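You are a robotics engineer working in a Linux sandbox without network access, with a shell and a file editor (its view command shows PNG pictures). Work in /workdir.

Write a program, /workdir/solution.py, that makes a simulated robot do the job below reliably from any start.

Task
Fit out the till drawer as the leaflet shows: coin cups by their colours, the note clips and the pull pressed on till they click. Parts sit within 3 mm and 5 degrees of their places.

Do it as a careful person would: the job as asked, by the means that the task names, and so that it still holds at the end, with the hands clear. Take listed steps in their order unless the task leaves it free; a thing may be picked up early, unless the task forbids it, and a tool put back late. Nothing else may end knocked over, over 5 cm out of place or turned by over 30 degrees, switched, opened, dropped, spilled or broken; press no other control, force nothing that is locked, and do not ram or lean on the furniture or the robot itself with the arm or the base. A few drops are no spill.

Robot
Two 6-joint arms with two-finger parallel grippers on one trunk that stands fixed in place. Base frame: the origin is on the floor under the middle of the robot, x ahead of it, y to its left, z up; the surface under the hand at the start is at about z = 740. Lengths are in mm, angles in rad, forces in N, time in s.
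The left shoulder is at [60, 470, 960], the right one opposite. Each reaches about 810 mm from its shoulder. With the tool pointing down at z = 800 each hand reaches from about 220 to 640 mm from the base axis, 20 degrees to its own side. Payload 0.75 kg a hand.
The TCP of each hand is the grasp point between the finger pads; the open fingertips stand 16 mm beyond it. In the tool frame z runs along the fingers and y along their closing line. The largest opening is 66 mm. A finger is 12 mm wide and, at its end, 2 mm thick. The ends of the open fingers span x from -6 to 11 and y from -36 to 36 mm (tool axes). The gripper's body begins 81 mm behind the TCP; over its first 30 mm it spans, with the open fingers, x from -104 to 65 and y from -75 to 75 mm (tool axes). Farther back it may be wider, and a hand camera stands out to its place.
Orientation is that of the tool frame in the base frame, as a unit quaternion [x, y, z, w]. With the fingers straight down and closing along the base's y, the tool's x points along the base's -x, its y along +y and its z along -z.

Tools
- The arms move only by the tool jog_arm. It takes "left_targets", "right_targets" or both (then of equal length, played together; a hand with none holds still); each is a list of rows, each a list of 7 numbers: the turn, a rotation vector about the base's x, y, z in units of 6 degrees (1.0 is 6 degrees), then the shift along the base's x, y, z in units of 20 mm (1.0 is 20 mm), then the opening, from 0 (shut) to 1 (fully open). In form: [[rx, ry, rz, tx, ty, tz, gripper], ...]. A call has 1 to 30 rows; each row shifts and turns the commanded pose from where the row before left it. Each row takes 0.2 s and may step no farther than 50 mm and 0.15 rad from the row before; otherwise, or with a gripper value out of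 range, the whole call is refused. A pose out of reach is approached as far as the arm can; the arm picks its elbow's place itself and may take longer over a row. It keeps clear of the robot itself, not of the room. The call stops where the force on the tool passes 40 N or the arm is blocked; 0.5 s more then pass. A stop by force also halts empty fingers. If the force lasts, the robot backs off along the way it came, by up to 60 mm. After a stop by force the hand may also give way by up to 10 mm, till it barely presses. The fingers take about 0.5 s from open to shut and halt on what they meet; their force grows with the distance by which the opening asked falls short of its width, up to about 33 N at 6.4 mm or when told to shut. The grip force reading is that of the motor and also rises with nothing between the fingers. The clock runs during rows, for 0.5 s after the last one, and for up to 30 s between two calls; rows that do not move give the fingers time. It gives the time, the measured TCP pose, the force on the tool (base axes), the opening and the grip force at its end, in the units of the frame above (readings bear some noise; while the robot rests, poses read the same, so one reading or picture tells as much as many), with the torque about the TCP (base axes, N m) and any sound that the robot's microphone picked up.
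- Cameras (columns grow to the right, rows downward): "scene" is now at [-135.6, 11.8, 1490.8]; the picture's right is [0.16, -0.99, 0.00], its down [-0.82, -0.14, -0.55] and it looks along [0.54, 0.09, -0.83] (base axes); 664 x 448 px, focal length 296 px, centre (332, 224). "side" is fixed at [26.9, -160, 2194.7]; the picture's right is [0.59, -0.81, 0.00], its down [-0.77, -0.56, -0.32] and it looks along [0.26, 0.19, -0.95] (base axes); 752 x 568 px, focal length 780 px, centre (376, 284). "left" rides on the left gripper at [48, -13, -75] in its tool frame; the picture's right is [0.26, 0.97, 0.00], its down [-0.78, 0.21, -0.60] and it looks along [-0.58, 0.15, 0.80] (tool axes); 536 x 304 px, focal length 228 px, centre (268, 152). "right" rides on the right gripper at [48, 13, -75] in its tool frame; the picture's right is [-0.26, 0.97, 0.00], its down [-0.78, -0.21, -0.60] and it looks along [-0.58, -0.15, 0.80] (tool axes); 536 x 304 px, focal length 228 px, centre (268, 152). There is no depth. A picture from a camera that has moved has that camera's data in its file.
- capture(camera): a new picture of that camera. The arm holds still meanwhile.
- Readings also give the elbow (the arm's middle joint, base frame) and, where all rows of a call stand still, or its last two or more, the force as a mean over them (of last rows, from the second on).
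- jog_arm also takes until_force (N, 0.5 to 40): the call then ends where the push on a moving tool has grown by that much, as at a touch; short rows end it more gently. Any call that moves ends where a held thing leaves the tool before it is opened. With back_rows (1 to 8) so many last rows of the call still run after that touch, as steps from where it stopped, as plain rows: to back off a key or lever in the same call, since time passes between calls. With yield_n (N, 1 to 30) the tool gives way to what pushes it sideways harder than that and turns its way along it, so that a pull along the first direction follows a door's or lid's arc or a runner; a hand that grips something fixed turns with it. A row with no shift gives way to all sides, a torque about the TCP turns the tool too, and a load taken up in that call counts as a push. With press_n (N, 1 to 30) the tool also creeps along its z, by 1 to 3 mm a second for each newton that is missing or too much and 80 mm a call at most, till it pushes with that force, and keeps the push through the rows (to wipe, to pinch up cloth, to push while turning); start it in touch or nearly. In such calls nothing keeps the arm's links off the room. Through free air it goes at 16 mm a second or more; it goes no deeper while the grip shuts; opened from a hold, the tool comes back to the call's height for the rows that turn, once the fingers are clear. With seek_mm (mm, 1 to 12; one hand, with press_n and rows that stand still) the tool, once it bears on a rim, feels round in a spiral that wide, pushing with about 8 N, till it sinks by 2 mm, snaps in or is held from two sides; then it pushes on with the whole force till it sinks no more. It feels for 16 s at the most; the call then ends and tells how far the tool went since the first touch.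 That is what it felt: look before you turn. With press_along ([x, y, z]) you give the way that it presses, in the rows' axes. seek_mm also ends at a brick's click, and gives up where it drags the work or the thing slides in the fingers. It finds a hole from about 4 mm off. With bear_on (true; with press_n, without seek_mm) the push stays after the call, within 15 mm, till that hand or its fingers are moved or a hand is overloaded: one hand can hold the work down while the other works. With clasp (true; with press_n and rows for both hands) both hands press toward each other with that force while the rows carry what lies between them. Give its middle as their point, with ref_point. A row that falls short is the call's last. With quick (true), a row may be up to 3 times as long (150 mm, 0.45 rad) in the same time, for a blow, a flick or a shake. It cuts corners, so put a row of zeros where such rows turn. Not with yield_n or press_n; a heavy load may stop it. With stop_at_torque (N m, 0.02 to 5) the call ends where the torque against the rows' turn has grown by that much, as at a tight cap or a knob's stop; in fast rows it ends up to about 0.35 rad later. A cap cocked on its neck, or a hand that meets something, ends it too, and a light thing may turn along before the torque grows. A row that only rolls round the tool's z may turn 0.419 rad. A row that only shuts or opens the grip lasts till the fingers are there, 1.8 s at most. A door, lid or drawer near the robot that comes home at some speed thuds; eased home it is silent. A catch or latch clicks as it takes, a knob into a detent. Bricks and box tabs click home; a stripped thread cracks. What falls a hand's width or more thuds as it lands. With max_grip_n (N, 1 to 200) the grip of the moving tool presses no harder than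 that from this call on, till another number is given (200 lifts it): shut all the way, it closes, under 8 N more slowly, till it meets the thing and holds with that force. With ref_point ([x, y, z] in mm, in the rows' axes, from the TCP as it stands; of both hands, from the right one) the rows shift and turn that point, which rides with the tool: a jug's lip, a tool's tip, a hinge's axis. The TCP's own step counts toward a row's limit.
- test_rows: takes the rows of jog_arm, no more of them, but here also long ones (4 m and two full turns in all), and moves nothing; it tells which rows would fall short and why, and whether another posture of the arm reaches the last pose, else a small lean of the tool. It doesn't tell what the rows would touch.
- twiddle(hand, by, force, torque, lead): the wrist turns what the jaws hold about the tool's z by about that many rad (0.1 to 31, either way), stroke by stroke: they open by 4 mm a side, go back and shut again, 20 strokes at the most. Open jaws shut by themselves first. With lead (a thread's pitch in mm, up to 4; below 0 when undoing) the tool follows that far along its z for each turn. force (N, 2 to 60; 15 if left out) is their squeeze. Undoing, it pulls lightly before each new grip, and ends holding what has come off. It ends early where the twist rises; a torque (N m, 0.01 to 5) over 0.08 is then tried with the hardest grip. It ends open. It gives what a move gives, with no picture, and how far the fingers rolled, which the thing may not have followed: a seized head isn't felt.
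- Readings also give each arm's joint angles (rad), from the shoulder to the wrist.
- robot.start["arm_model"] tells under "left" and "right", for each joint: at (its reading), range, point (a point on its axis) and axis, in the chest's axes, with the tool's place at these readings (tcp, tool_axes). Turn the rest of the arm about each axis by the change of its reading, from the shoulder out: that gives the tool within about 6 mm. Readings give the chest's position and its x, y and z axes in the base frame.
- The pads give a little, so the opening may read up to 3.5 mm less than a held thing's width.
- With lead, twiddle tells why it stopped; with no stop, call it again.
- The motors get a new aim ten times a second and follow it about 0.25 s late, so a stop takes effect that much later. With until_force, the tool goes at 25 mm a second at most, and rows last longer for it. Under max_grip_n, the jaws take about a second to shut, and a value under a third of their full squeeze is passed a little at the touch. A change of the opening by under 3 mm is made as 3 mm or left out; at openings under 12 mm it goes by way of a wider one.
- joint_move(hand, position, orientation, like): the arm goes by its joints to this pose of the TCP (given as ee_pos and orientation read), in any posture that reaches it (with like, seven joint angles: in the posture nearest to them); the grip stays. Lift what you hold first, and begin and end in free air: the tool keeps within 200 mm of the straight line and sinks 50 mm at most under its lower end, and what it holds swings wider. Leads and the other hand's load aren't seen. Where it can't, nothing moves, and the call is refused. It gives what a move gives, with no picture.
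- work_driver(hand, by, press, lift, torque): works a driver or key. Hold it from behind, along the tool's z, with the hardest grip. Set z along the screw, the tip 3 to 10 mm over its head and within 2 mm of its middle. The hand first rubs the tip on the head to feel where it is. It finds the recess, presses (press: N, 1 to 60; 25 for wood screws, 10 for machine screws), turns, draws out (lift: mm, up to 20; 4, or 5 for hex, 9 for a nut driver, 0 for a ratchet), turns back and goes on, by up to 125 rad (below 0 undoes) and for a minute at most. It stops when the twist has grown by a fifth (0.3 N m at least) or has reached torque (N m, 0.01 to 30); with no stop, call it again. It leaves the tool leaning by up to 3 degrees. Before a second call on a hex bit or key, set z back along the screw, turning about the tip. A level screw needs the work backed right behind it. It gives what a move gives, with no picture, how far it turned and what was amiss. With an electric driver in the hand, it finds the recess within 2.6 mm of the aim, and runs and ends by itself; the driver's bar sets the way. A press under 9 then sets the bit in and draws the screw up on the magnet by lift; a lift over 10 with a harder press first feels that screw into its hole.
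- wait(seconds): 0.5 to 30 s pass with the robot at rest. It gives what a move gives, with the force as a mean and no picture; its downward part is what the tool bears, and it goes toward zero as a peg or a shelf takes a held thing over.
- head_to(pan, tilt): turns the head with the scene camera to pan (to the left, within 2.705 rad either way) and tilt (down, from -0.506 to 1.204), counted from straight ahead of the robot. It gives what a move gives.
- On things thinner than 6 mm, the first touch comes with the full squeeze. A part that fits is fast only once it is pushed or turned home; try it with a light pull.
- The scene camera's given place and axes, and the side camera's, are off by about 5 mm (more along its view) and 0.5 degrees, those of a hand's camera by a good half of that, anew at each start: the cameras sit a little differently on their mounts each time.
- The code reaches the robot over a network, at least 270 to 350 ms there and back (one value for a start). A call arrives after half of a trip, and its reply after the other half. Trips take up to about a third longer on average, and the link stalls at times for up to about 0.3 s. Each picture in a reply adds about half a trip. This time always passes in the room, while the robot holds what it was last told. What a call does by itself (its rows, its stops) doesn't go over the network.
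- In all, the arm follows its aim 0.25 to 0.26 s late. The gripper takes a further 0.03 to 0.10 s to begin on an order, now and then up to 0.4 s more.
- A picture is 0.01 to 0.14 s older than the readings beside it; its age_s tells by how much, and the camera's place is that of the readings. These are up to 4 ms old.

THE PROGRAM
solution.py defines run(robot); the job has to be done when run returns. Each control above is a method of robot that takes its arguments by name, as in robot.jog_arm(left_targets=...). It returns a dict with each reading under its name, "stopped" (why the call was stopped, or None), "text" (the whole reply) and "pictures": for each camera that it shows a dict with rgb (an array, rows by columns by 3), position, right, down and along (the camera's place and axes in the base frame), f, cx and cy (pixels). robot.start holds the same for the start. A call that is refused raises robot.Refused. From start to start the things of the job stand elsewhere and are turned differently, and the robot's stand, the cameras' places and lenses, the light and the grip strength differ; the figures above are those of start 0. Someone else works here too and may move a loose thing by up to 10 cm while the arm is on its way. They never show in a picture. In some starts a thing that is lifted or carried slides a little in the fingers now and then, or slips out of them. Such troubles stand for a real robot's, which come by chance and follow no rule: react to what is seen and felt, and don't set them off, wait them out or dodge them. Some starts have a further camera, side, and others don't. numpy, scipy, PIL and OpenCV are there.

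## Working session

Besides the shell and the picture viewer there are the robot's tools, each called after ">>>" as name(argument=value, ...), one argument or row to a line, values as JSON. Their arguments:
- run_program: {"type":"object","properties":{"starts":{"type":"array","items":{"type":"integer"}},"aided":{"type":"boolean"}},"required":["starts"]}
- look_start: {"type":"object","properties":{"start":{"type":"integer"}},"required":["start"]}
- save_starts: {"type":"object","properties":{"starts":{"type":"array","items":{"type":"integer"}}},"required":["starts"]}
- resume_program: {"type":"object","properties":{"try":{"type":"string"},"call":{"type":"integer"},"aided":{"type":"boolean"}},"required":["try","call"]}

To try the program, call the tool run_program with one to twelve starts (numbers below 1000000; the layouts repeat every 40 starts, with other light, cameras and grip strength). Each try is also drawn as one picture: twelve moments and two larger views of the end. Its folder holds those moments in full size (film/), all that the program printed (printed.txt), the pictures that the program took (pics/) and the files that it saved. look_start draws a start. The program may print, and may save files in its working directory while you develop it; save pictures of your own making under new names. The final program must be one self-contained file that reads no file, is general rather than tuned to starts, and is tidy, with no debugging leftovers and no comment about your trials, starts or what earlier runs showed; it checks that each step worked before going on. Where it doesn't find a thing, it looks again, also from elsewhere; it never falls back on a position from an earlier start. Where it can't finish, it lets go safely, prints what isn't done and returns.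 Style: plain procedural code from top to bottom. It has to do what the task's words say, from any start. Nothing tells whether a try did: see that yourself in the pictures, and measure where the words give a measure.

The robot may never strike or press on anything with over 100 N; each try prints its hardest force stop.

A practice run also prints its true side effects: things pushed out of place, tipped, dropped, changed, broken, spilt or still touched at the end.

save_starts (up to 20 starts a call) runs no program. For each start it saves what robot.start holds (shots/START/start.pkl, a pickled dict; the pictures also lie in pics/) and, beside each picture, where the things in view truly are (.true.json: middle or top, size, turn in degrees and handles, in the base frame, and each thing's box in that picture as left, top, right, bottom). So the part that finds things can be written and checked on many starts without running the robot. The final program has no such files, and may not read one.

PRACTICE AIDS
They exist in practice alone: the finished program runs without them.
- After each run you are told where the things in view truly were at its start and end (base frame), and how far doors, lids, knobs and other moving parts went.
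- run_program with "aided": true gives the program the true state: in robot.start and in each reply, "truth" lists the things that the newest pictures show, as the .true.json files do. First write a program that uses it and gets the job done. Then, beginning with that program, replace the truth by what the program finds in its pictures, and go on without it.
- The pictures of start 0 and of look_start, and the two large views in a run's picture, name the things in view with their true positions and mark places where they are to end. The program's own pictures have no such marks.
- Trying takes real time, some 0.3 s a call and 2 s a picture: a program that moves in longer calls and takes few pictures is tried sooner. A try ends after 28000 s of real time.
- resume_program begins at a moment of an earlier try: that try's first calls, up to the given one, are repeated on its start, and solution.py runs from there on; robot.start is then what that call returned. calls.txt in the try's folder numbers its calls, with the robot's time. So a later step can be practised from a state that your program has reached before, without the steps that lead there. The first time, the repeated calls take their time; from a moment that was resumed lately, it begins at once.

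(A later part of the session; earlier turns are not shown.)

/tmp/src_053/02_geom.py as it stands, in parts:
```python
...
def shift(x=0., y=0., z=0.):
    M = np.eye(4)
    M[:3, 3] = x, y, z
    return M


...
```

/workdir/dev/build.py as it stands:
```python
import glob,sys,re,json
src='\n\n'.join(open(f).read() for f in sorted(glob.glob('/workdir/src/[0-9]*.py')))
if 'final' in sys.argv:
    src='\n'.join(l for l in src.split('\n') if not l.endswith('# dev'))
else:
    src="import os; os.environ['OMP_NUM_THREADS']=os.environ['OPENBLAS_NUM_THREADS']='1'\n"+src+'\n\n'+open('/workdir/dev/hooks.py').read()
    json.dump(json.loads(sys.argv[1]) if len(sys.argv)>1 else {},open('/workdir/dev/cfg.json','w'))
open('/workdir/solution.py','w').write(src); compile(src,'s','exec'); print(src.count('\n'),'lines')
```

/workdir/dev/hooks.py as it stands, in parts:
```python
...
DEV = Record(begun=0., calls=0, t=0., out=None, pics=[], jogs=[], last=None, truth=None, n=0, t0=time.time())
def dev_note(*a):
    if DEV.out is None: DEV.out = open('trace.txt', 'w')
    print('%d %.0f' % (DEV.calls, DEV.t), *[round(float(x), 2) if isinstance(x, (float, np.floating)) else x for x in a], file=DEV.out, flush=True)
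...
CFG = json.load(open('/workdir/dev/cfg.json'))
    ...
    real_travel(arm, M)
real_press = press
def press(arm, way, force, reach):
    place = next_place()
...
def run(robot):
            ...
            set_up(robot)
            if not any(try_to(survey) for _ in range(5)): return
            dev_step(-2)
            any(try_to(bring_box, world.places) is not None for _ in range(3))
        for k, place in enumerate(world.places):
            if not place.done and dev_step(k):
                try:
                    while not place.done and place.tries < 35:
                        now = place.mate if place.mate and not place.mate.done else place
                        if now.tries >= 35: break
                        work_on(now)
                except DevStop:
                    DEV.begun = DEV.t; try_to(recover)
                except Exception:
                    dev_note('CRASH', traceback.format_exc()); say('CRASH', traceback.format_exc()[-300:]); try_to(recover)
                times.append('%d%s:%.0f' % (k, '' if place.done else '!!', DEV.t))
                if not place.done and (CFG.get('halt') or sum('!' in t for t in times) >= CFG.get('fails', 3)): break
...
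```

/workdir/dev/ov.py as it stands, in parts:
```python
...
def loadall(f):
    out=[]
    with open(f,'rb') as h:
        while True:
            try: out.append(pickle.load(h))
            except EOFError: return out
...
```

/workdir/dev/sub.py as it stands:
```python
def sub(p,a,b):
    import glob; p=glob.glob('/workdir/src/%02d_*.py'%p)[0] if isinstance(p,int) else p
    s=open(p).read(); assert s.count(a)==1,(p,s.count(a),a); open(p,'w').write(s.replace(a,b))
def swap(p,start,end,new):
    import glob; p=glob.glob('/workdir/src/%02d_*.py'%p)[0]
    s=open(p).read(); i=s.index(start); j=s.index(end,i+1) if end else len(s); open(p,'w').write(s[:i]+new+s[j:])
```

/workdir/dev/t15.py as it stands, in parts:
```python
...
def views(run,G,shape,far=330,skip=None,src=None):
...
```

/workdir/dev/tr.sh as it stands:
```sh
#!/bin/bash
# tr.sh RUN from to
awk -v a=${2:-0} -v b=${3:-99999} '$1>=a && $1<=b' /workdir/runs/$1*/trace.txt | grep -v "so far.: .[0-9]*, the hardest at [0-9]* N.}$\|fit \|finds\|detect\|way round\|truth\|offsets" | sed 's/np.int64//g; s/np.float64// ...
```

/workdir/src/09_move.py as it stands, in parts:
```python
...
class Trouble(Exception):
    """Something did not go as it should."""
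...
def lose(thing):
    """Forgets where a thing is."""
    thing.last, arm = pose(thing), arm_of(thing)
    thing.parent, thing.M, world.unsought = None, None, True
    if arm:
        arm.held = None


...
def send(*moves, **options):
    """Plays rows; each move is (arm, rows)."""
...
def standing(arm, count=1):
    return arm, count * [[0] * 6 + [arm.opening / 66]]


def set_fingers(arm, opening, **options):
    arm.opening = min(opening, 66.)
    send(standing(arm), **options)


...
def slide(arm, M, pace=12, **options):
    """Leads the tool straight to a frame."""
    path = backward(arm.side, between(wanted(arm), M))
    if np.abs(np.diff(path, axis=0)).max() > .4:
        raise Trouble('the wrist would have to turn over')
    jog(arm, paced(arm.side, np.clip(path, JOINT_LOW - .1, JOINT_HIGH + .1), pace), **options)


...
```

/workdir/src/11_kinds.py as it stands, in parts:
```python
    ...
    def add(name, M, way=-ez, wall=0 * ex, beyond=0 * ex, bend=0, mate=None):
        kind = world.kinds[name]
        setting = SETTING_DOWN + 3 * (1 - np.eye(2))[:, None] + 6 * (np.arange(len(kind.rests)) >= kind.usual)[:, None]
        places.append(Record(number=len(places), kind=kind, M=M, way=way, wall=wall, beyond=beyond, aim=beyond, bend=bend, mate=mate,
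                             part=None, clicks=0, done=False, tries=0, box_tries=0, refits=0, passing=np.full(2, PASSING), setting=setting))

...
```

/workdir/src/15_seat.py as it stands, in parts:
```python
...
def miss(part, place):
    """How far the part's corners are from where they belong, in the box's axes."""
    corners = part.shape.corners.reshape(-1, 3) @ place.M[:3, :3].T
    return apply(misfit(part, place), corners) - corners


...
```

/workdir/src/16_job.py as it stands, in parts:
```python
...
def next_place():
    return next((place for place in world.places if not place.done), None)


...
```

View /workdir/v/m.png

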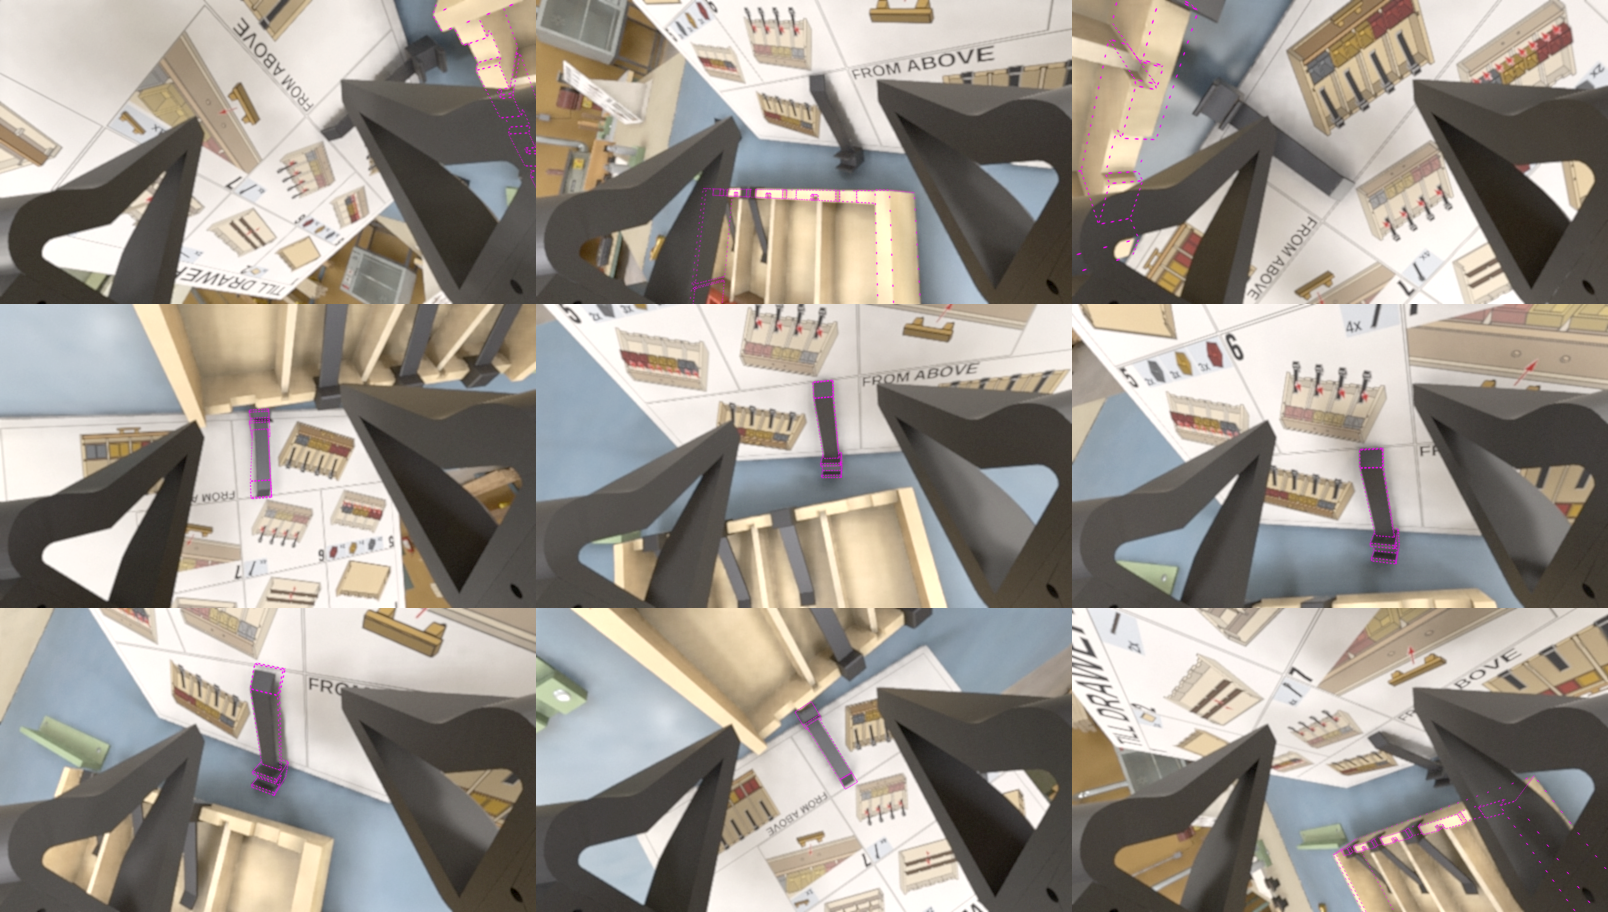

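```bash
cd /workdir/dev; for r in $(ls /workdir/runs | grep -E '^0(4[4-9]|5[0-6])_'); do python3 st.py $r 2>/dev/null | grep -oP '^\d+ \d+|.{0,42}\[\d+\]!a part slipped.{0,60}' | awk '/^[0-9]+ [0-9]+$/{h=$0; next} !/DROP/{print h": "$0}'; done | cut -c1-170; ls /workdir/runs | grep -cE '^0(4[4-9]|5[0-6])_'
```

```text
: 118 -2 @72 L49 [90]!a part slipped out of the! c L49 SLID5
118 3:  @266 R6 [278]!a part slipped out of the! c R6 a4 -0/0 R(0/0)
119 0:  @97 R6 [106]!a part slipped out of the! c R6 a4 34/35 R(0/1)
: 104 -2 @86 L49 L49 R10 *thud, thud [125]!a part slipped out of the! u SLID1 SLID1
98 0:  @113 R6 a4 [147]!a part slipped out of the! c R6 CRASH
125 5: 58]!the fingers met something on the! R12 [366]!a part slipped out of the! c R12 a4 35/39 -2/-1 R(-1/-0)
127 3:  @228 R6 [247]!a part slipped out of the! c R6 L6 a4 25/26 1/5 -2/-1 R(-0/-0)
: 133 -2 @79 R10 *thud [89]!a part slipped out of the! c SLID2
133 3:  @232 R6 [242]!a part slipped out of the! c R6 a2 26/26 2/3 1/1 R(-0/0)
126 1:  @223 R6 [232]!a part slipped out of the! u c R6 a3 34/38 R(1/1)
134 4:  @313 R6 [322]!a part slipped out of the! c R6 a2 23/24 3/3 -1/1 R(-1/-0)
137 1:  @133 R6 [142]!a part slipped out of the! c R6 a4 32/40 50/60 a3 33/34 R(1/1)
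137 7:  @432 L49 [442]!a part slipped out of the! c L49 R49 a3 18/19 1/1 R(-0/1)
126 6:  @430 L49 [440]!a part slipped out of the! c L49 a3 30/30 16/17 2/3 R(0/4) R(-0/0)
126 12:  @782 L49 R49 [805]!a part slipped out of the! c [821]!the grey cup is not where! u c R49 a3 3
134 18:  @903 L12 [914]!a part slipped out of the! u c L10 R10 a3 -1/-1 P12 P16 *snap 1/1 R(-1/1)
150 5:  @415 R12 [425]!a part slipped out of the! c R12 [442]!a part slipped out of the! c R12 a2
150 17:  @921 L16.2 [931]!a part slipped out of the! c L16.4 L2.7 R16.4 a5 1/1 -0/-0 *snap R(-0/1)
168 5:  @426 R12 [437]!a part slipped out of the! c R46 L12 a3 37/38 -2/1 R(1/1)
177 7:  @396 L49 [404]!a part slipped out of the! c L49 a3 32/33 23/23 5/7 R(-1/1)
183 3:  @234 R6 [244]!a part slipped out of the! c R6 a2 25/25 3/3 -0/-0 R(0/0)
183 11: oes not go! R(-2/-1) CLOSE-0.5 R(-2/2) a3 [702]!a part slipped out of the! u c L49 R49 a3 38/39 47/48 [760]!the yellow cup
185 0:  @136 R6 [145]!a part slipped out of the! c R6 a4 33/43 31/32 R(0/1)
189 17:  @885 L2.7 R16.4 *thud [908]!a part slipped out of the! c R16.4 R16.4 a2 4/5 1/2 1/2 *snap R(0/1)
190 1:  @113 R6 [122]!a part slipped out of the! c R6 a1 38/39 R(1/1)
190 3:  @207 R6 [221]!a part slipped out of the! c R6 a4 24/25 2/4 -1/1 R(-0/0)
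194 0:  @80 R6 [89]!a part slipped out of the! c R6 a5 36/38 R(0/1)
194 1:  @133 R6 [142]!a part slipped out of the! c R6 a3 37/38 R(1/1)
200 6:  @534 L49 [545]!a part slipped out of the! c L49 a1 31/31 17/17 2/3 R(-1/2) R(-0/1) CLOSE1
202 3:  @255 R6 [273]!a part slipped out of the! c R6 a1 25/27 4/4 -0/-0 R(-0/0)
203 11:  @612 L49 a3 [637]!a part slipped out of the! c R32=34.5 [654]!the fingers did not close on! 
204 1:  @201 R6 [210]!a part slipped out of the! c [226]!the fingers met something on the! R6 a4
204 2:  @261 R6 [270]!a part slipped out of the! c R6 L6 a4 26/27 5/6 -1/-0 R(0/0)
207 18:  @1009 L10 [1019]!a part slipped out of the! c L10 R10 a2 -2/-2 P12 P16 P20 *snap 1/1 R(0/1)
211 5:  @352 R12 [366]!a part slipped out of the! c R12 a1 37/38 -1/0 R(0/1)
125
```

```bash
cd /workdir/dev; python3 - <<'EOF'
from sub import *
sub('hooks.py', "now = place.mate if place.mate and not place.mate.done else place", "now = next_place()")
sub('hooks.py', "real_press = press\n", """real_insert = insert
def insert(arm, place, again):
    if id(arm.held) not in DEV.dropped and np.random.random() < CFG.get('over', 0) * (1 if place.mate else .4 if place.wall.any() else .15):
        part = arm.held; DEV.dropped.add(id(part))
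        slide(arm, shift(*np.random.normal(size=2) * 4, np.random.uniform(0, 10)) @ arm.M)
        dev_note('MARK', 'DROP', miss(part, place).mean(0).round())
        lose(part); set_fingers(arm, 66); send(standing(arm, 3))
        raise Trouble('a part slipped out of the fingers')
    return real_insert(arm, place, again)
real_press = press
""")
EOF
cd ..; python3 dev/build.py '{"limit":600,"fails":1,"over":0.5,"steps":[0,1,2,3,4,5,6,7,8,9,10,11,12,13]}'
```

```text
2893 lines
```

>>> run_program(
  starts=[213,214,215,216,217,218,219,220,221,222,223,224],
  aided=true,
)

```text
start 213: the program ran to its end; ended at 1485 s after 689 calls; force stops 0; side effects: none; picture: runs/057_start213/film.png
truly, at the start (base frame, mm): till drawer box middle [464.0, -10.0, 767.0], turned 10.0 degrees; long divider middle [374.0, -245.0, 757.0], turned -6.0 degrees; long divider middle [370.0, -282.0, 757.0], turned -6.0 degrees; short divider middle [366.0, -320.0, 757.0], turned -6.0 degrees; short divider middle [362.0, -358.0, 757.0], turned -6.0 degrees; short divider middle [358.0, -396.0, 757.0], turned -6.0 degrees; oak front middle [379.0, -202.0, 767.0], turned 174.0 degrees; coin cup middle [487.0, 398.0, 760.0], turned 13.0 degrees; coin cup middle [284.0, 481.0, 760.0], turned -30.0 degrees; coin cup middle [412.0, 195.0, 760.0], turned -103.0 degrees; coin cup middle [288.0, 311.0, 760.0], turned 165.0 degrees; coin cup middle [503.0, 467.0, 760.0], turned 116.0 degrees; coin cup middle [408.0, 387.0, 760.0], turned -38.0 degrees; coin cup middle [341.0, 223.0, 760.0], turned -121.0 degrees; coin cup middle [367.0, 298.0, 760.0], turned -90.0 degrees; brass pull middle [251.0, 57.0, 748.0], turned -112.0 degrees
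truly, at the end (base frame, mm): till drawer box middle [477.0, -28.0, 767.0], turned -6.0 degrees; long divider middle [474.0, -53.0, 761.0], turned -6.0 degrees; long divider middle [468.0, -109.0, 761.0], turned -6.0 degrees; short divider middle [477.0, -22.0, 761.0], turned 84.0 degrees; short divider middle [549.0, -30.0, 761.0], turned 84.0 degrees; short divider middle [405.0, -14.0, 761.0], turned 84.0 degrees; oak front middle [465.0, -133.0, 771.0], turned -6.0 degrees; coin cup middle [373.0, -288.0, 760.0], turned -15.0 degrees; coin cup middle [430.0, -79.0, 772.0], turned -178.0 degrees; coin cup middle [412.0, 195.0, 760.0], turned -103.0 degrees; coin cup middle [288.0, 311.0, 760.0], turned 165.0 degrees; coin cup middle [503.0, 467.0, 760.0], turned 116.0 degrees; coin cup middle [408.0, 387.0, 760.0], turned -38.0 degrees; coin cup middle [341.0, 223.0, 760.0], turned -121.0 degrees; coin cup middle [367.0, 298.0, 760.0], turned -90.0 degrees; brass pull middle [251.0, 57.0, 748.0], turned -112.0 degrees
SURVEY t=135 b 5 d 5 d 5 d? 4 d? 6 d? 6 f 4 c 8 c 9 c 5 c? 6 c 9 c 7 c 5 c 6 p 2 unknown: []
0:230 1:291 2:394 3:485 4:692 5:773 6:880 7!!:1481

start 214: the program ran to its end; ended at 1285 s after 608 calls; force stops 2, the hardest at 44 N; side effects: none; picture: runs/057_start214/film.png
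truly, at the start (base frame, mm): till drawer box middle [399.0, 43.0, 767.0], turned -85.0 degrees; long divider middle [378.0, -203.0, 757.0], turned 0.0 degrees; long divider middle [379.0, -241.0, 757.0], turned 0.0 degrees; short divider middle [379.0, -279.0, 757.0], turned 0.0 degrees; short divider middle [379.0, -317.0, 757.0], turned 0.0 degrees; short divider middle [379.0, -355.0, 757.0], turned 0.0 degrees; oak front middle [378.0, -160.0, 767.0], turned -180.0 degrees; coin cup middle [320.0, 431.0, 760.0], turned -136.0 degrees; coin cup middle [293.0, 539.0, 760.0], turned -147.0 degrees; coin cup middle [351.0, 242.0, 760.0], turned 110.0 degrees; coin cup middle [261.0, 351.0, 760.0], turned 29.0 degrees; coin cup middle [360.0, 540.0, 760.0], turned -91.0 degrees; coin cup middle [231.0, 426.0, 760.0], turned -17.0 degrees; coin cup middle [272.0, 251.0, 760.0], turned -106.0 degrees; coin cup middle [346.0, 315.0, 760.0], turned -99.0 degrees; brass pull middle [216.0, 148.0, 748.0], turned -93.0 degrees
truly, at the end (base frame, mm): till drawer box middle [413.0, 69.0, 767.0], turned -68.0 degrees; long divider middle [338.0, 39.0, 761.0], turned 112.0 degrees; long divider middle [390.0, 60.0, 761.0], turned -68.0 degrees; short divider middle [398.0, 99.0, 773.0], turned 53.0 degrees; short divider middle [379.0, -317.0, 757.0], turned 0.0 degrees; short divider middle [392.0, 136.0, 781.0], turned 20.0 degrees; oak front middle [378.0, -160.0, 767.0], turned -180.0 degrees; coin cup middle [320.0, 431.0, 760.0], turned -136.0 degrees; coin cup middle [293.0, 539.0, 760.0], turned -147.0 degrees; coin cup middle [351.0, 242.0, 760.0], turned 110.0 degrees; coin cup middle [261.0, 351.0, 760.0], turned 29.0 degrees; coin cup middle [360.0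, 540.0, 760.0], turned -91.0 degrees; coin cup middle [231.0, 426.0, 760.0], turned -17.0 degrees; coin cup middle [272.0, 251.0, 760.0], turned -106.0 degrees; coin cup middle [346.0, 315.0, 760.0], turned -99.0 degrees; brass pull middle [216.0, 148.0, 748.0], turned -93.0 degrees
SURVEY t=166 b 2 d 5 d 5 d? 4 d? 6 d? 6 f? 4 c 0 c 1 c 2 c 1 c 1 c 0 c 2 c 1 p 2 unknown: []
0:264 1:680 2!!:1282

start 215: the program ran to its end; ended at 1988 s after 978 calls; force stops 0; side effects: none; picture: runs/057_start215/film.png
truly, at the start (base frame, mm): till drawer box middle [537.0, 59.0, 767.0], turned 92.0 degrees; long divider middle [502.0, -206.0, 757.0], turned 6.0 degrees; long divider middle [506.0, -244.0, 757.0], turned 6.0 degrees; short divider middle [510.0, -282.0, 757.0], turned 6.0 degrees; short divider middle [514.0, -320.0, 757.0], turned 6.0 degrees; short divider middle [518.0, -357.0, 757.0], turned 6.0 degrees; oak front middle [504.0, -163.0, 767.0], turned -174.0 degrees; coin cup middle [383.0, 397.0, 760.0], turned -125.0 degrees; coin cup middle [426.0, 561.0, 760.0], turned 179.0 degrees; coin cup middle [424.0, 272.0, 760.0], turned -92.0 degrees; coin cup middle [311.0, 318.0, 760.0], turned -81.0 degrees; coin cup middle [336.0, 486.0, 760.0], turned 141.0 degrees; coin cup middle [289.0, 403.0, 760.0], turned 48.0 degrees; coin cup middle [353.0, 174.0, 760.0], turned -114.0 degrees; coin cup middle [398.0, 336.0, 760.0], turned -80.0 degrees; brass pull middle [319.0, 34.0, 748.0], turned -80.0 degrees
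truly, at the end (base frame, mm): till drawer box middle [393.0, 97.0, 767.0], turned 98.0 degrees; long divider middle [473.0, 109.0, 761.0], turned 98.0 degrees; long divider middle [417.0, 100.0, 761.0], turned 98.0 degrees; short divider middle [387.0, 96.0, 761.0], turned -172.0 degrees; short divider middle [376.0, 167.0, 761.0], turned -172.0 degrees; short divider middle [397.0, 25.0, 761.0], turned -172.0 degrees; oak front middle [496.0, 112.0, 771.0], turned 98.0 degrees; coin cup middle [453.0, 53.0, 768.0], turned -81.0 degrees; coin cup middle [458.0, 13.0, 768.0], turned -81.0 degrees; coin cup middle [464.0, -19.0, 768.0], turned 99.0 degrees; coin cup middle [442.0, 123.0, 768.0], turned 99.0 degrees; coin cup middle [448.0, 85.0, 768.0], turned 98.0 degrees; coin cup middle [437.0, 156.0, 768.0], turned -82.0 degrees; coin cup middle [426.0, 228.0, 768.0], turned 99.0 degrees; coin cup middle [432.0, 195.0, 768.0], turned -81.0 degrees; brass pull middle [315.0, 556.0, 748.0], turned 14.0 degrees
SURVEY t=148 b 7 d 9 d 8 d? 8 d? 8 d? 8 f 8 c 8 c 9 c 9 c 8 c 8 c 8 c 9 c 8 p 8 unknown: []
0:424 1:542 2:656 3:885 4:1005 5:1128 6:1316 7:1393 8:1471 9:1543 10:1689 11:1768 12:1915 13:1983

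start 216: the program ran to its end; ended at 1795 s after 883 calls; force stops 0; side effects: none; picture: runs/057_start216/film.png
truly, at the start (base frame, mm): till drawer box middle [483.0, -106.0, 767.0], turned -6.0 degrees; long divider middle [393.0, -364.0, 757.0], turned -6.0 degrees; long divider middle [387.0, -402.0, 757.0], turned -6.0 degrees; short divider middle [385.0, -440.0, 757.0], turned -6.0 degrees; short divider middle [381.0, -478.0, 757.0], turned -6.0 degrees; short divider middle [376.0, -515.0, 757.0], turned -6.0 degrees; oak front middle [396.0, -265.0, 763.0], turned 178.0 degrees; coin cup middle [450.0, 267.0, 760.0], turned -99.0 degrees; coin cup middle [462.0, 351.0, 760.0], turned 80.0 degrees; coin cup middle [437.0, 64.0, 760.0], turned -95.0 degrees; coin cup middle [307.0, 173.0, 760.0], turned -115.0 degrees; coin cup middle [368.0, 392.0, 760.0], turned 162.0 degrees; coin cup middle [342.0, 245.0, 760.0], turned -103.0 degrees; coin cup middle [309.0, 108.0, 760.0], turned 79.0 degrees; coin cup middle [519.0, 53.0, 760.0], turned 80.0 degrees; brass pull middle [288.0, -61.0, 748.0], turned -81.0 degrees
truly, at the end (base frame, mm): till drawer box middle [409.0, -25.0, 767.0], turned -12.0 degrees; long divider middle [391.0, -105.0, 761.0], turned -12.0 degrees; long divider middle [403.0, -49.0, 761.0], turned -12.0 degrees; short divider middle [410.0, -19.0, 761.0], turned 78.0 degrees; short divider middle [480.0, -35.0, 761.0], turned 77.0 degrees; short divider middle [340.0, -4.0, 761.0], turned 78.0 degrees; oak front middle [387.0, -128.0, 771.0], turned -12.0 degrees; coin cup middle [308.0, -57.0, 768.0], turned -13.0 degrees; coin cup middle [346.0, -65.0, 768.0], turned -12.0 degrees;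 coin cup middle [276.0, -50.0, 768.0], turned -12.0 degrees; coin cup middle [416.0, -81.0, 768.0], turned -12.0 degrees; coin cup middle [378.0, -73.0, 768.0], turned 168.0 degrees; coin cup middle [449.0, -88.0, 768.0], turned -12.0 degrees; coin cup middle [520.0, -103.0, 768.0], turned 168.0 degrees; coin cup middle [486.0, -97.0, 768.0], turned -12.0 degrees; brass pull middle [563.0, -361.0, 748.0], turned 129.0 degrees
SURVEY t=143 b 1 d 2 d 1 d? 2 d? 1 d 2 f 1 c 3 c 3 c 3 c 3 c 3 c 3 c 3 c 2 p 2 unknown: []
0:351 1:408 2:497 3:601 4:692 5:782 6:871 7:993 8:1075 9:1250 10:1399 11:1515 12:1676 13:1784

start 217: the program ran to its end; ended at 2368 s after 1157 calls; force stops 0; side effects: none; picture: runs/057_start217/film.png
truly, at the start (base frame, mm): till drawer box middle [443.0, 4.0, 767.0], turned -90.0 degrees; long divider middle [386.0, -243.0, 757.0], turned -7.0 degrees; long divider middle [381.0, -281.0, 757.0], turned -7.0 degrees; short divider middle [377.0, -319.0, 757.0], turned -7.0 degrees; short divider middle [372.0, -356.0, 757.0], turned -7.0 degrees; short divider middle [368.0, -394.0, 757.0], turned -7.0 degrees; oak front middle [391.0, -200.0, 767.0], turned 173.0 degrees; coin cup middle [420.0, 400.0, 760.0], turned -122.0 degrees; coin cup middle [296.0, 449.0, 760.0], turned -24.0 degrees; coin cup middle [406.0, 225.0, 760.0], turned -125.0 degrees; coin cup middle [302.0, 305.0, 760.0], turned -105.0 degrees; coin cup middle [399.0, 497.0, 760.0], turned 116.0 degrees; coin cup middle [317.0, 369.0, 760.0], turned -69.0 degrees; coin cup middle [295.0, 227.0, 760.0], turned -87.0 degrees; coin cup middle [442.0, 336.0, 760.0], turned -95.0 degrees; brass pull middle [261.0, 72.0, 748.0], turned -99.0 degrees
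truly, at the end (base frame, mm): till drawer box middle [501.0, 48.0, 767.0], turned -66.0 degrees; long divider middle [478.0, 39.0, 761.0], turned -66.0 degrees; long divider middle [427.0, 16.0, 761.0], turned 114.0 degrees; short divider middle [535.0, -15.0, 761.0], turned 24.0 degrees; short divider middle [478.0, 117.0, 761.0], turned 24.0 degrees; short divider middle [507.0, 51.0, 761.0], turned 24.0 degrees; oak front middle [405.0, 7.0, 771.0], turned -66.0 degrees; coin cup middle [415.0, 112.0, 768.0], turned 114.0 degrees; coin cup middle [402.0, 141.0, 768.0], turned -66.0 degrees; coin cup middle [432.0, 76.0, 768.0], turned 114.0 degrees; coin cup middle [474.0, -20.0, 768.0], turned 114.0 degrees; coin cup middle [444.0, 46.0, 768.0], turned 113.0 degrees; coin cup middle [461.0, 9.0, 768.0], turned 114.0 degrees; coin cup middle [489.0, -57.0, 768.0], turned 113.0 degrees; coin cup middle [503.0, -87.0, 768.0], turned -66.0 degrees; brass pull middle [261.0, 72.0, 748.0], turned -99.0 degrees
SURVEY t=130 b 2 d 2 d 2 d? 3 d? 3 d? 4 f? 3 c 5 c 5 c 3 c 3 c 5 c 4 c 4 c 4 p 2 unknown: []
0:225 1:284 2:724 3:887 4:998 5:1078 6:1274 7:1395 8:1752 9:1822 10:1987 11:2197 12:2288 13:2362

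start 218: the program ran to its end; ended at 2214 s after 1071 calls; force stops 0; side effects: none; picture: runs/057_start218/film.png
truly, at the start (base frame, mm): till drawer box middle [457.0, -137.0, 767.0], turned 169.0 degrees; long divider middle [375.0, -381.0, 757.0], turned -6.0 degrees; long divider middle [386.0, -420.0, 757.0], turned -5.0 degrees; short divider middle [368.0, -456.0, 757.0], turned -6.0 degrees; short divider middle [364.0, -494.0, 757.0], turned -6.0 degrees; short divider middle [361.0, -532.0, 757.0], turned -6.0 degrees; oak front middle [421.0, -290.0, 763.0], turned 174.0 degrees; coin cup middle [416.0, 218.0, 760.0], turned -104.0 degrees; coin cup middle [320.0, 341.0, 760.0], turned -127.0 degrees; coin cup middle [395.0, 58.0, 760.0], turned 6.0 degrees; coin cup middle [276.0, 152.0, 760.0], turned -82.0 degrees; coin cup middle [480.0, 359.0, 760.0], turned 171.0 degrees; coin cup middle [293.0, 244.0, 760.0], turned -155.0 degrees; coin cup middle [320.0, 55.0, 760.0], turned 94.0 degrees; coin cup middle [371.0, 157.0, 760.0], turned -99.0 degrees; brass pull middle [245.0, -63.0, 748.0], turned -92.0 degrees
truly, at the end (base frame, mm): till drawer box middle [432.0, -116.0, 767.0], turned 173.0 degrees; long divider middle [435.0, -92.0, 761.0], turned -7.0 degrees; long divider middle [442.0, -36.0, 761.0], turned 173.0 degrees; short divider middle [503.0, -131.0, 761.0], turned -97.0 degrees; short divider middle [360.0, -113.0, 761.0], turned -97.0 degrees; short divider middle [431.0, -122.0, 761.0], turned -97.0 degrees; oak front middle [444.0, -12.0, 771.0], turned 173.0 degrees; coin cup middle [530.0, -75.0, 768.0], turned -7.0 degrees; coin cup middle [562.0, -79.0, 768.0], turned 173.0 degrees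; coin cup middle [515.0, -325.0, 760.0], turned -19.0 degrees; coin cup middle [477.0, -68.0, 768.0], turned 173.0 degrees; coin cup middle [480.0, 359.0, 760.0], turned 171.0 degrees; coin cup middle [293.0, 244.0, 760.0], turned -155.0 degrees; coin cup middle [320.0, 55.0, 760.0], turned 94.0 degrees; coin cup middle [371.0, 157.0, 760.0], turned -99.0 degrees; brass pull middle [245.0, -63.0, 748.0], turned -92.0 degrees
SURVEY t=152 b 1 d 2 d 2 d 2 d 3 d? 2 f 1 c? 2 c? 2 c 2 c 1 c 3 c 1 c 2 c 2 p 1 unknown: []
0:256 1:327 2:427 3:517 4:606 5:681 6:829 7:1037 8:1329 9:1592 10!!:2192

start 219: the program ran to its end; ended at 2203 s after 1020 calls; force stops 0; side effects: none; picture: runs/057_start219/film.png
truly, at the start (base frame, mm): till drawer box middle [558.0, 57.0, 767.0], turned -86.0 degrees; long divider middle [534.0, -227.0, 757.0], turned 4.0 degrees; long divider middle [536.0, -265.0, 757.0], turned 4.0 degrees; short divider middle [539.0, -303.0, 757.0], turned 4.0 degrees; short divider middle [541.0, -341.0, 757.0], turned 4.0 degrees; short divider middle [544.0, -379.0, 757.0], turned 4.0 degrees; oak front middle [639.0, -128.0, 763.0], turned 180.0 degrees; coin cup middle [460.0, 381.0, 760.0], turned 60.0 degrees; coin cup middle [354.0, 507.0, 760.0], turned 18.0 degrees; coin cup middle [446.0, 237.0, 760.0], turned -84.0 degrees; coin cup middle [340.0, 274.0, 760.0], turned -12.0 degrees; coin cup middle [442.0, 530.0, 760.0], turned 162.0 degrees; coin cup middle [373.0, 423.0, 760.0], turned 128.0 degrees; coin cup middle [378.0, 176.0, 760.0], turned -42.0 degrees; coin cup middle [411.0, 302.0, 760.0], turned 47.0 degrees; brass pull middle [409.0, 38.0, 748.0], turned -87.0 degrees
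truly, at the end (base frame, mm): till drawer box middle [472.0, 61.0, 767.0], turned -80.0 degrees; long divider middle [392.0, 47.0, 761.0], turned 100.0 degrees; long divider middle [448.0, 57.0, 761.0], turned 100.0 degrees; short divider middle [465.0, 133.0, 761.0], turned 10.0 degrees; short divider middle [491.0, -9.0, 761.0], turned 10.0 degrees; short divider middle [478.0, 63.0, 761.0], turned 10.0 degrees; oak front middle [369.0, 42.0, 771.0], turned -80.0 degrees; coin cup middle [410.0, 104.0, 768.0], turned -80.0 degrees; coin cup middle [397.0, 174.0, 768.0], turned -80.0 degrees; coin cup middle [404.0, 143.0, 768.0], turned -80.0 degrees; coin cup middle [429.0, 1.0, 768.0], turned 100.0 degrees; coin cup middle [416.0, 71.0, 768.0], turned 99.0 degrees; coin cup middle [424.0, 33.0, 768.0], turned -80.0 degrees; coin cup middle [438.0, -41.0, 780.0], turned 100.0 degrees; coin cup middle [418.0, -88.0, 810.0], turned 65.0 degrees; brass pull middle [496.0, 602.0, 748.0], turned -5.0 degrees
SURVEY t=147 b 9 d 7 d 7 d 7 d? 7 d? 7 f 9 c 10 c 9 c 8 c 10 c 10 c 10 c 9 c 9 p 8 unknown: []
0:398 1:474 2:603 3:748 4:841 5:915 6:1000 7:1066 8:1138 9:1375 10:1495 11:1596 12!!:2197

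start 220: the program ran to its end; ended at 1800 s after 861 calls; force stops 0; side effects: none; picture: runs/057_start220/film.png
truly, at the start (base frame, mm): till drawer box middle [421.0, -21.0, 767.0], turned -89.0 degrees; long divider middle [400.0, -268.0, 757.0], turned 4.0 degrees; long divider middle [402.0, -305.0, 757.0], turned 4.0 degrees; short divider middle [405.0, -343.0, 757.0], turned 4.0 degrees; short divider middle [408.0, -381.0, 757.0], turned 4.0 degrees; short divider middle [411.0, -419.0, 757.0], turned 4.0 degrees; oak front middle [396.0, -225.0, 767.0], turned -176.0 degrees; coin cup middle [199.0, 264.0, 760.0], turned 6.0 degrees; coin cup middle [261.0, 450.0, 760.0], turned -14.0 degrees; coin cup middle [341.0, 175.0, 760.0], turned -86.0 degrees; coin cup middle [342.0, 325.0, 760.0], turned -46.0 degrees; coin cup middle [327.0, 414.0, 760.0], turned 3.0 degrees; coin cup middle [269.0, 285.0, 760.0], turned -61.0 degrees; coin cup middle [229.0, 75.0, 760.0], turned -57.0 degrees; coin cup middle [444.0, 279.0, 760.0], turned -79.0 degrees; brass pull middle [249.0, -86.0, 748.0], turned -64.0 degrees
truly, at the end (base frame, mm): till drawer box middle [413.0, -9.0, 767.0], turned -77.0 degrees; long divider middle [389.0, -14.0, 761.0], turned 103.0 degrees; long divider middle [334.0, -27.0, 761.0], turned 103.0 degrees; short divider middle [403.0, 63.0, 761.0], turned 13.0 degrees; short divider middle [419.0, -7.0, 761.0], turned 13.0 degrees; short divider middle [435.0, -78.0, 761.0], turned 13.0 degrees; oak front middle [310.0, -32.0, 771.0], turned -77.0 degrees; coin cup middle [350.0, 30.0, 768.0], turned 103.0 degrees; coin cup middle [341.0, 69.0, 768.0], turned -77.0 degrees; coin cup middle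 [334.0, 102.0, 768.0], turned -77.0 degrees; coin cup middle [366.0, -39.0, 768.0], turned 103.0 degrees; coin cup middle [373.0, -71.0, 768.0], turned 103.0 degrees; coin cup middle [357.0, -1.0, 768.0], turned 103.0 degrees; coin cup middle [382.0, -110.0, 768.0], turned 102.0 degrees; coin cup middle [389.0, -142.0, 768.0], turned -77.0 degrees; brass pull middle [249.0, -86.0, 748.0], turned -64.0 degrees
SURVEY t=296 b 4 d 4 d 3 d? 2 d? 2 d? 2 f 3 c 69 c 6 c 4 c 4 c 5 c 4 c 4 c 5 p 3 unknown: []
0:397 1:460 2:545 3:643 4:740 5:828 6:907 7:986 8:1130 9:1314 10:1446 11:1530 12:1623 13:1794

start 221: the program ran to its end; ended at 1805 s after 862 calls; force stops 0; side effects: none; picture: runs/057_start221/film.png
truly, at the start (base frame, mm): till drawer box middle [401.0, -113.0, 767.0], turned -101.0 degrees; long divider middle [353.0, -359.0, 757.0], turned -6.0 degrees; long divider middle [349.0, -397.0, 757.0], turned -6.0 degrees; short divider middle [345.0, -435.0, 757.0], turned -6.0 degrees; short divider middle [341.0, -473.0, 757.0], turned -6.0 degrees; short divider middle [337.0, -511.0, 757.0], turned -6.0 degrees; oak front middle [357.0, -317.0, 767.0], turned 174.0 degrees; coin cup middle [371.0, 251.0, 760.0], turned -77.0 degrees; coin cup middle [365.0, 319.0, 760.0], turned -102.0 degrees; coin cup middle [485.0, 107.0, 760.0], turned -16.0 degrees; coin cup middle [288.0, 195.0, 760.0], turned -127.0 degrees; coin cup middle [450.0, 385.0, 760.0], turned -89.0 degrees; coin cup middle [286.0, 307.0, 760.0], turned -70.0 degrees; coin cup middle [252.0, 119.0, 760.0], turned -68.0 degrees; coin cup middle [381.0, 139.0, 760.0], turned -82.0 degrees; brass pull middle [233.0, -74.0, 748.0], turned -81.0 degrees
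truly, at the end (base frame, mm): till drawer box middle [430.0, -116.0, 767.0], turned -83.0 degrees; long divider middle [350.0, -125.0, 761.0], turned 97.0 degrees; long divider middle [406.0, -118.0, 761.0], turned 97.0 degrees; short divider middle [445.0, -187.0, 761.0], turned 7.0 degrees; short divider middle [436.0, -115.0, 761.0], turned 7.0 degrees; short divider middle [428.0, -43.0, 761.0], turned 7.0 degrees; oak front middle [326.0, -128.0, 771.0], turned -83.0 degrees; coin cup middle [363.0, 2.0, 768.0], turned -83.0 degrees; coin cup middle [372.0, -70.0, 768.0], turned 97.0 degrees; coin cup middle [367.0, -30.0, 768.0], turned -83.0 degrees; coin cup middle [380.0, -140.0, 768.0], turned -83.0 degrees; coin cup middle [384.0, -174.0, 768.0], turned -83.0 degrees; coin cup middle [376.0, -102.0, 768.0], turned 97.0 degrees; coin cup middle [392.0, -246.0, 768.0], turned 97.0 degrees; coin cup middle [388.0, -213.0, 768.0], turned -84.0 degrees; brass pull middle [233.0, -74.0, 748.0], turned -81.0 degrees
SURVEY t=148 b 4 d 3 d 3 d? 2 d? 2 d? 1 f 2 c 7 c 7 c 5 c 7 c 8 c 7 c 6 c 6 p 4 unknown: []
0:335 1:402 2:494 3:583 4:679 5:752 6:839 7:1070 8:1142 9:1286 10:1397 11:1536 12:1682 13:1801

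start 222: the program ran to its end; ended at 1552 s after 768 calls; force stops 0; side effects: none; picture: runs/057_start222/film.png
truly, at the start (base frame, mm): till drawer box middle [486.0, 1.0, 767.0], turned -84.0 degrees; long divider middle [402.0, -232.0, 757.0], turned -3.0 degrees; long divider middle [412.0, -270.0, 757.0], turned -2.0 degrees; short divider middle [399.0, -308.0, 757.0], turned -3.0 degrees; short divider middle [397.0, -346.0, 757.0], turned -3.0 degrees; short divider middle [396.0, -384.0, 757.0], turned -3.0 degrees; oak front middle [404.0, -189.0, 767.0], turned 177.0 degrees; coin cup middle [371.0, 388.0, 760.0], turned 1.0 degrees; coin cup middle [303.0, 448.0, 760.0], turned -90.0 degrees; coin cup middle [415.0, 249.0, 760.0], turned -91.0 degrees; coin cup middle [273.0, 308.0, 760.0], turned -105.0 degrees; coin cup middle [530.0, 491.0, 760.0], turned 92.0 degrees; coin cup middle [307.0, 378.0, 760.0], turned -96.0 degrees; coin cup middle [287.0, 136.0, 760.0], turned -87.0 degrees; coin cup middle [354.0, 258.0, 760.0], turned 165.0 degrees; brass pull middle [284.0, 10.0, 748.0], turned -75.0 degrees
truly, at the end (base frame, mm): till drawer box middle [448.0, 35.0, 767.0], turned -65.0 degrees; long divider middle [374.0, 1.0, 761.0], turned 115.0 degrees; long divider middle [425.0, 25.0, 761.0], turned -65.0 degrees; short divider middle [453.0, 38.0, 761.0], turned 24.0 degrees; short divider middle [423.0, 103.0, 761.0], turned 24.0 degrees; short divider middle [483.0, -28.0, 761.0], turned 24.0 degrees; oak front middle [352.0, -9.0, 771.0], turned -65.0 degrees; coin cup middle [348.0, 126.0, 768.0], turned -65.0 degrees; coin cup middle [378.0, 61.0, 768.0], turned -65.0 degrees; coin cup middle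 [362.0, 96.0, 768.0], turned -66.0 degrees; coin cup middle [392.0, 31.0, 768.0], turned -65.0 degrees; coin cup middle [407.0, -4.0, 768.0], turned 114.0 degrees; coin cup middle [421.0, -34.0, 768.0], turned -65.0 degrees; coin cup middle [452.0, -101.0, 768.0], turned 115.0 degrees; coin cup middle [439.0, -71.0, 768.0], turned -66.0 degrees; brass pull middle [284.0, 10.0, 748.0], turned -75.0 degrees
SURVEY t=142 b 4 d 5 d 5 d? 5 d? 5 d? 8 f? 4 c 5 c 5 c 4 c? 4 c 7 c 4 c 1 c 3 p 3 unknown: []
0:278 1:350 2:627 3:715 4:809 5:920 6:1020 7:1085 8:1179 9:1259 10:1328 11:1396 12:1472 13:1546

start 223: the program ran to its end; ended at 2055 s after 956 calls; force stops 0; side effects: none; picture: runs/057_start223/film.png
truly, at the start (base frame, mm): till drawer box middle [495.0, -129.0, 767.0], turned 169.0 degrees; long divider middle [427.0, -380.0, 757.0], turned -4.0 degrees; long divider middle [424.0, -418.0, 757.0], turned -4.0 degrees; short divider middle [422.0, -455.0, 757.0], turned -4.0 degrees; short divider middle [419.0, -493.0, 757.0], turned -4.0 degrees; short divider middle [417.0, -531.0, 757.0], turned -4.0 degrees; oak front middle [430.0, -337.0, 767.0], turned 176.0 degrees; coin cup middle [434.0, 250.0, 760.0], turned -84.0 degrees; coin cup middle [357.0, 323.0, 760.0], turned 165.0 degrees; coin cup middle [431.0, 61.0, 760.0], turned -55.0 degrees; coin cup middle [320.0, 172.0, 760.0], turned -89.0 degrees; coin cup middle [456.0, 361.0, 760.0], turned -163.0 degrees; coin cup middle [352.0, 244.0, 760.0], turned -71.0 degrees; coin cup middle [311.0, 93.0, 760.0], turned 23.0 degrees; coin cup middle [425.0, 188.0, 760.0], turned -101.0 degrees; brass pull middle [291.0, -18.0, 748.0], turned -92.0 degrees
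truly, at the end (base frame, mm): till drawer box middle [417.0, -107.0, 767.0], turned 177.0 degrees; long divider middle [418.0, -83.0, 761.0], turned -3.0 degrees; long divider middle [422.0, -26.0, 761.0], turned -3.0 degrees; short divider middle [488.0, -117.0, 761.0], turned -93.0 degrees; short divider middle [344.0, -109.0, 761.0], turned -93.0 degrees; short divider middle [416.0, -113.0, 761.0], turned -93.0 degrees; oak front middle [423.0, -2.0, 771.0], turned 177.0 degrees; coin cup middle [472.0, -58.0, 768.0], turned -3.0 degrees; coin cup middle [512.0, -60.0, 768.0], turned 177.0 degrees; coin cup middle [544.0, -61.0, 768.0], turned 177.0 degrees; coin cup middle [368.0, -51.0, 768.0], turned 177.0 degrees; coin cup middle [400.0, -54.0, 768.0], turned 177.0 degrees; coin cup middle [439.0, -56.0, 768.0], turned 177.0 degrees; coin cup middle [328.0, -48.0, 768.0], turned 177.0 degrees; coin cup middle [295.0, -48.0, 768.0], turned 177.0 degrees; brass pull middle [520.0, 266.0, 748.0], turned -109.0 degrees
SURVEY t=143 b 3 d 4 d 3 d 3 d 2 d? 3 f 3 c? 4 c 3 c 3 c 4 c? 3 c 3 c 3 c 4 p 3 unknown: []
0:286 1:355 2:448 3:540 4:636 5:733 6:954 7:1179 8:1266 9:1359 10:1574 11:1675 12:1953 13:2049

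start 224: the program ran to its end; ended at 2038 s after 965 calls; force stops 0; side effects: none; picture: runs/057_start224/film.png
truly, at the start (base frame, mm): till drawer box middle [589.0, -18.0, 767.0], turned 93.0 degrees; long divider middle [537.0, -274.0, 757.0], turned 4.0 degrees; long divider middle [540.0, -312.0, 757.0], turned 4.0 degrees; short divider middle [543.0, -350.0, 757.0], turned 4.0 degrees; short divider middle [546.0, -388.0, 757.0], turned 4.0 degrees; short divider middle [549.0, -426.0, 757.0], turned 4.0 degrees; oak front middle [528.0, -232.0, 767.0], turned -176.0 degrees; coin cup middle [479.0, 322.0, 760.0], turned -64.0 degrees; coin cup middle [379.0, 400.0, 760.0], turned 62.0 degrees; coin cup middle [436.0, 158.0, 760.0], turned -85.0 degrees; coin cup middle [355.0, 191.0, 760.0], turned 67.0 degrees; coin cup middle [479.0, 425.0, 760.0], turned -89.0 degrees; coin cup middle [348.0, 315.0, 760.0], turned -92.0 degrees; coin cup middle [401.0, 82.0, 760.0], turned 90.0 degrees; coin cup middle [396.0, 256.0, 760.0], turned -81.0 degrees; brass pull middle [370.0, -135.0, 748.0], turned -81.0 degrees
truly, at the end (base frame, mm): till drawer box middle [449.0, -6.0, 767.0], turned 95.0 degrees; long divider middle [473.0, -4.0, 761.0], turned 95.0 degrees; long divider middle [529.0, 1.0, 761.0], turned 95.0 degrees; short divider middle [436.0, 65.0, 761.0], turned -175.0 degrees; short divider middle [449.0, -78.0, 761.0], turned -175.0 degrees; short divider middle [443.0, -7.0, 761.0], turned -175.0 degrees; oak front middle [553.0, 3.0, 771.0], turned 95.0 degrees; coin cup middle [512.0, -126.0, 768.0], turned -85.0 degrees; coin cup middle [506.0, -54.0, 768.0], turned 95.0 degrees; coin cup middle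 [509.0, -93.0, 768.0], turned -85.0 degrees; coin cup middle [497.0, 50.0, 768.0], turned -85.0 degrees; coin cup middle [503.0, -22.0, 768.0], turned -85.0 degrees; coin cup middle [500.0, 17.0, 768.0], turned -85.0 degrees; coin cup middle [491.0, 123.0, 768.0], turned 95.0 degrees; coin cup middle [492.0, 91.0, 768.0], turned -85.0 degrees; brass pull middle [469.0, -496.0, 748.0], turned 148.0 degrees
SURVEY t=149 b 3 d 4 d 4 d? 4 d? 4 d? 4 f 5 c 3 c 2 c 13 c 2 c 2 c 3 c 3 c 3 p 3 unknown: []
0:383 1:605 2:712 3:821 4:953 5:1077 6:1180 7:1330 8:1421 9:1647 10:1735 11:1830 12:1904 13:2033
```

```bash
cd /workdir/dev; grep -c DROP /workdir/runs/057*/trace.txt | cut -d: -f2 | tr '\n' ' '; echo; python3 st.py 057_start213 6 7 | cut -c1-2000; python3 st.py 057_start214 1 2 | cut -c1-2000;  python3 st.py 057_start218 9 10 | cut -c1-2000;  python3 st.py 057_start219 12 | cut -c1-2000
```

```text
2 3 4 2 6 2 3 2 5 0 4 3 
213 6 @378 L49 a2 28/29 19/19 4/4 R(-1/0) CLOSE1.5 R(-1/2)
213 7 @428 L49 a2 DROP [ 4. 1. 45.] [447]!a part slipped out of the! u c R49 a7 28/28 14/14 11/12 u u u u c u u u u u u c [628]!the red cup is not where! u c R32=32.1 [652]!no way to take a red! NUDGE [ 93. -24. 0.] 0.0 [667]!the box is not where it! c [673]!no way to take a red! NUDGE [-56. 8. 0.] 0.0
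214 1 @130 R6 a3 DROP [ 3. -1. 50.] [158]!a part slipped out of the! c L6 R6 a3 35/43 11/41 54/85 a1 36/41 32/34 c R6 L6 a2 30/44 51/70 a4 32/39 R(1/1)
214 2 @333 R6 L6 a7 DROP [-5. 1. 35.] [380]!a part slipped out of the! c [423]!stopped in row 5 (left hand):! [429]!the short divider is not where! c [449]!stopped in row 7 (left hand):! *thud [459]!the fingers met something on the! [462]!the short divider can be neither! u u u u u R6 L6 a2 DROP [-4. 1. 42.] [600]!a part slipped out of the!
218 9 @628 R49 a4 DROP [ 8. 3. 46.] [659]!a part slipped out of the! u u u u c R49=49.0 a3 32/32 16/16 3/3 R(-3/-1)
218 10 @744 R(-2/4) R49 47/52 a4 36/39 44/50 a3 39/40 46/47 a1 40/40 46/47 a4 40/40 45/46 a4 40/41 47/48 a4 41/41 47/48 [899]!the red cup does not go! R(-1/0) R49 a1 39/40 48/49 a2 39/40 45/46 a2 39/40 46/47 a3 39/40 49/50 a2 39/40 45/47 a2 40/40 46/46 [1042]!the red cup does not go! R49
219 12 @765 L49 a2 DROP [-7. 4. 41.] [784]!a part slipped out of the! c [796]!the grey cup is not where! u u u u u u u u u u u u u u L49 a5 [934]!a part slipped out of the! c u u u u u u u u u u u u u u u
```

```bash
cd /workdir/dev; cat > pv.sh <<'EOF'
#!/bin/bash
# calls with saved views in a range
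python3 - "$@" <<'PY'
import sys,glob
from ov import loadall
d=glob.glob('/workdir/runs/'+sys.argv[1]+'*')[0]
print(*sorted({v['call'] for v in loadall(d+'/views.pkl') if int(sys.argv[2])<=v['call']<=int(sys.argv[3])}))
PY
EOF
chmod +x pv.sh; ./tr.sh 057_start213 476 530 150 | grep -v "fit .* box" | head -50; ./pv.sh 057_start213 476 530; ./pv.sh 057_start218 655 760; ./pv.sh 057_start219 780 830
```

```text
477 977 aim [-0.18 -1.02 35.08] [ 0.45 -0.63 35.75]
479 980 aim [-0.77 -2.   35.84] [-0.27 -1.41 36.57]
481 984 aim [-0.81 -1.86 35.8 ] [-0.23 -1.19 36.64]
483 987 aim [-3.27 -2.63 33.89] [-2.47 -1.91 34.87]
486 1002 pressed 28.01 [0.7, -0.6, 3.7]
487 1002 height [-1.72 -2.32 27.53] [-1.39 -1.87 28.05]
491 1019 pressed 14.64 [1.2, -3.0, 6.2]
492 1019 height [10.38 -3.75 14.21] [10.77 -3.43 14.42]
494 1023 pressed 11.7 [-2.8, -12.8, 20.2]
495 1023 height [10.44 -3.21 11.17] [11.88 -2.54 11.76]
511 1056   unconfirmed red cup False 0.25
514 1066   unconfirmed red cup False 0.11
516 1071   unconfirmed red cup False 0.26
477 479 481 483 487 492 495 500 502 504 506 508 511 514 516 519 521 523 525 527 529
656 662 664 666 668 671 673 675 677 679 681 683 685 688 691 694 696 703 705 707 709 711 713 714 716 717 719 723 724 729 730 733 734 739 742 744 746 748 750 752 758 759
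781 787 789 791 794 796 798 800 802 804 807 809 811 813 815 817 819 821 823 825 827 829
```

```bash
cd /workdir/dev; ./tr.sh 057_start213 447 477 150 | grep -v "fit .* box" | head -50; ./pv.sh 057_start213 440 477;  python3 ov.py 057_start213 3 0.6 483 487 492 495 500 502 504 508 511
```

```text
447 916 TROUBLE a part slipped out of the fingers
454 934   unconfirmed red cup False 0.17
456 940   confirmed red cup 0.71
456 940 pick cost 0.64 ['red cup', 'right'] [(265), 13]
463 951 closed right red cup 49 48.2
464 953 direct [1.   0.86]
464 953 change 12.13 6.13
469 963 doubt 0.46
471 967 aim [ 1.85  3.3  57.17] [11.29  4.32 66.03]
473 970 aim [ 8.47 -1.46 39.9 ] [ 9.24 -1.21 40.21]
475 974 aim [ 2.16 -4.77 33.29] [ 2.49 -4.05 34.38]
477 977 aim [-0.18 -1.02 35.08] [ 0.45 -0.63 35.75]
440 442 444 450 452 454 456 458 460 467 469 471 473 475 477
```

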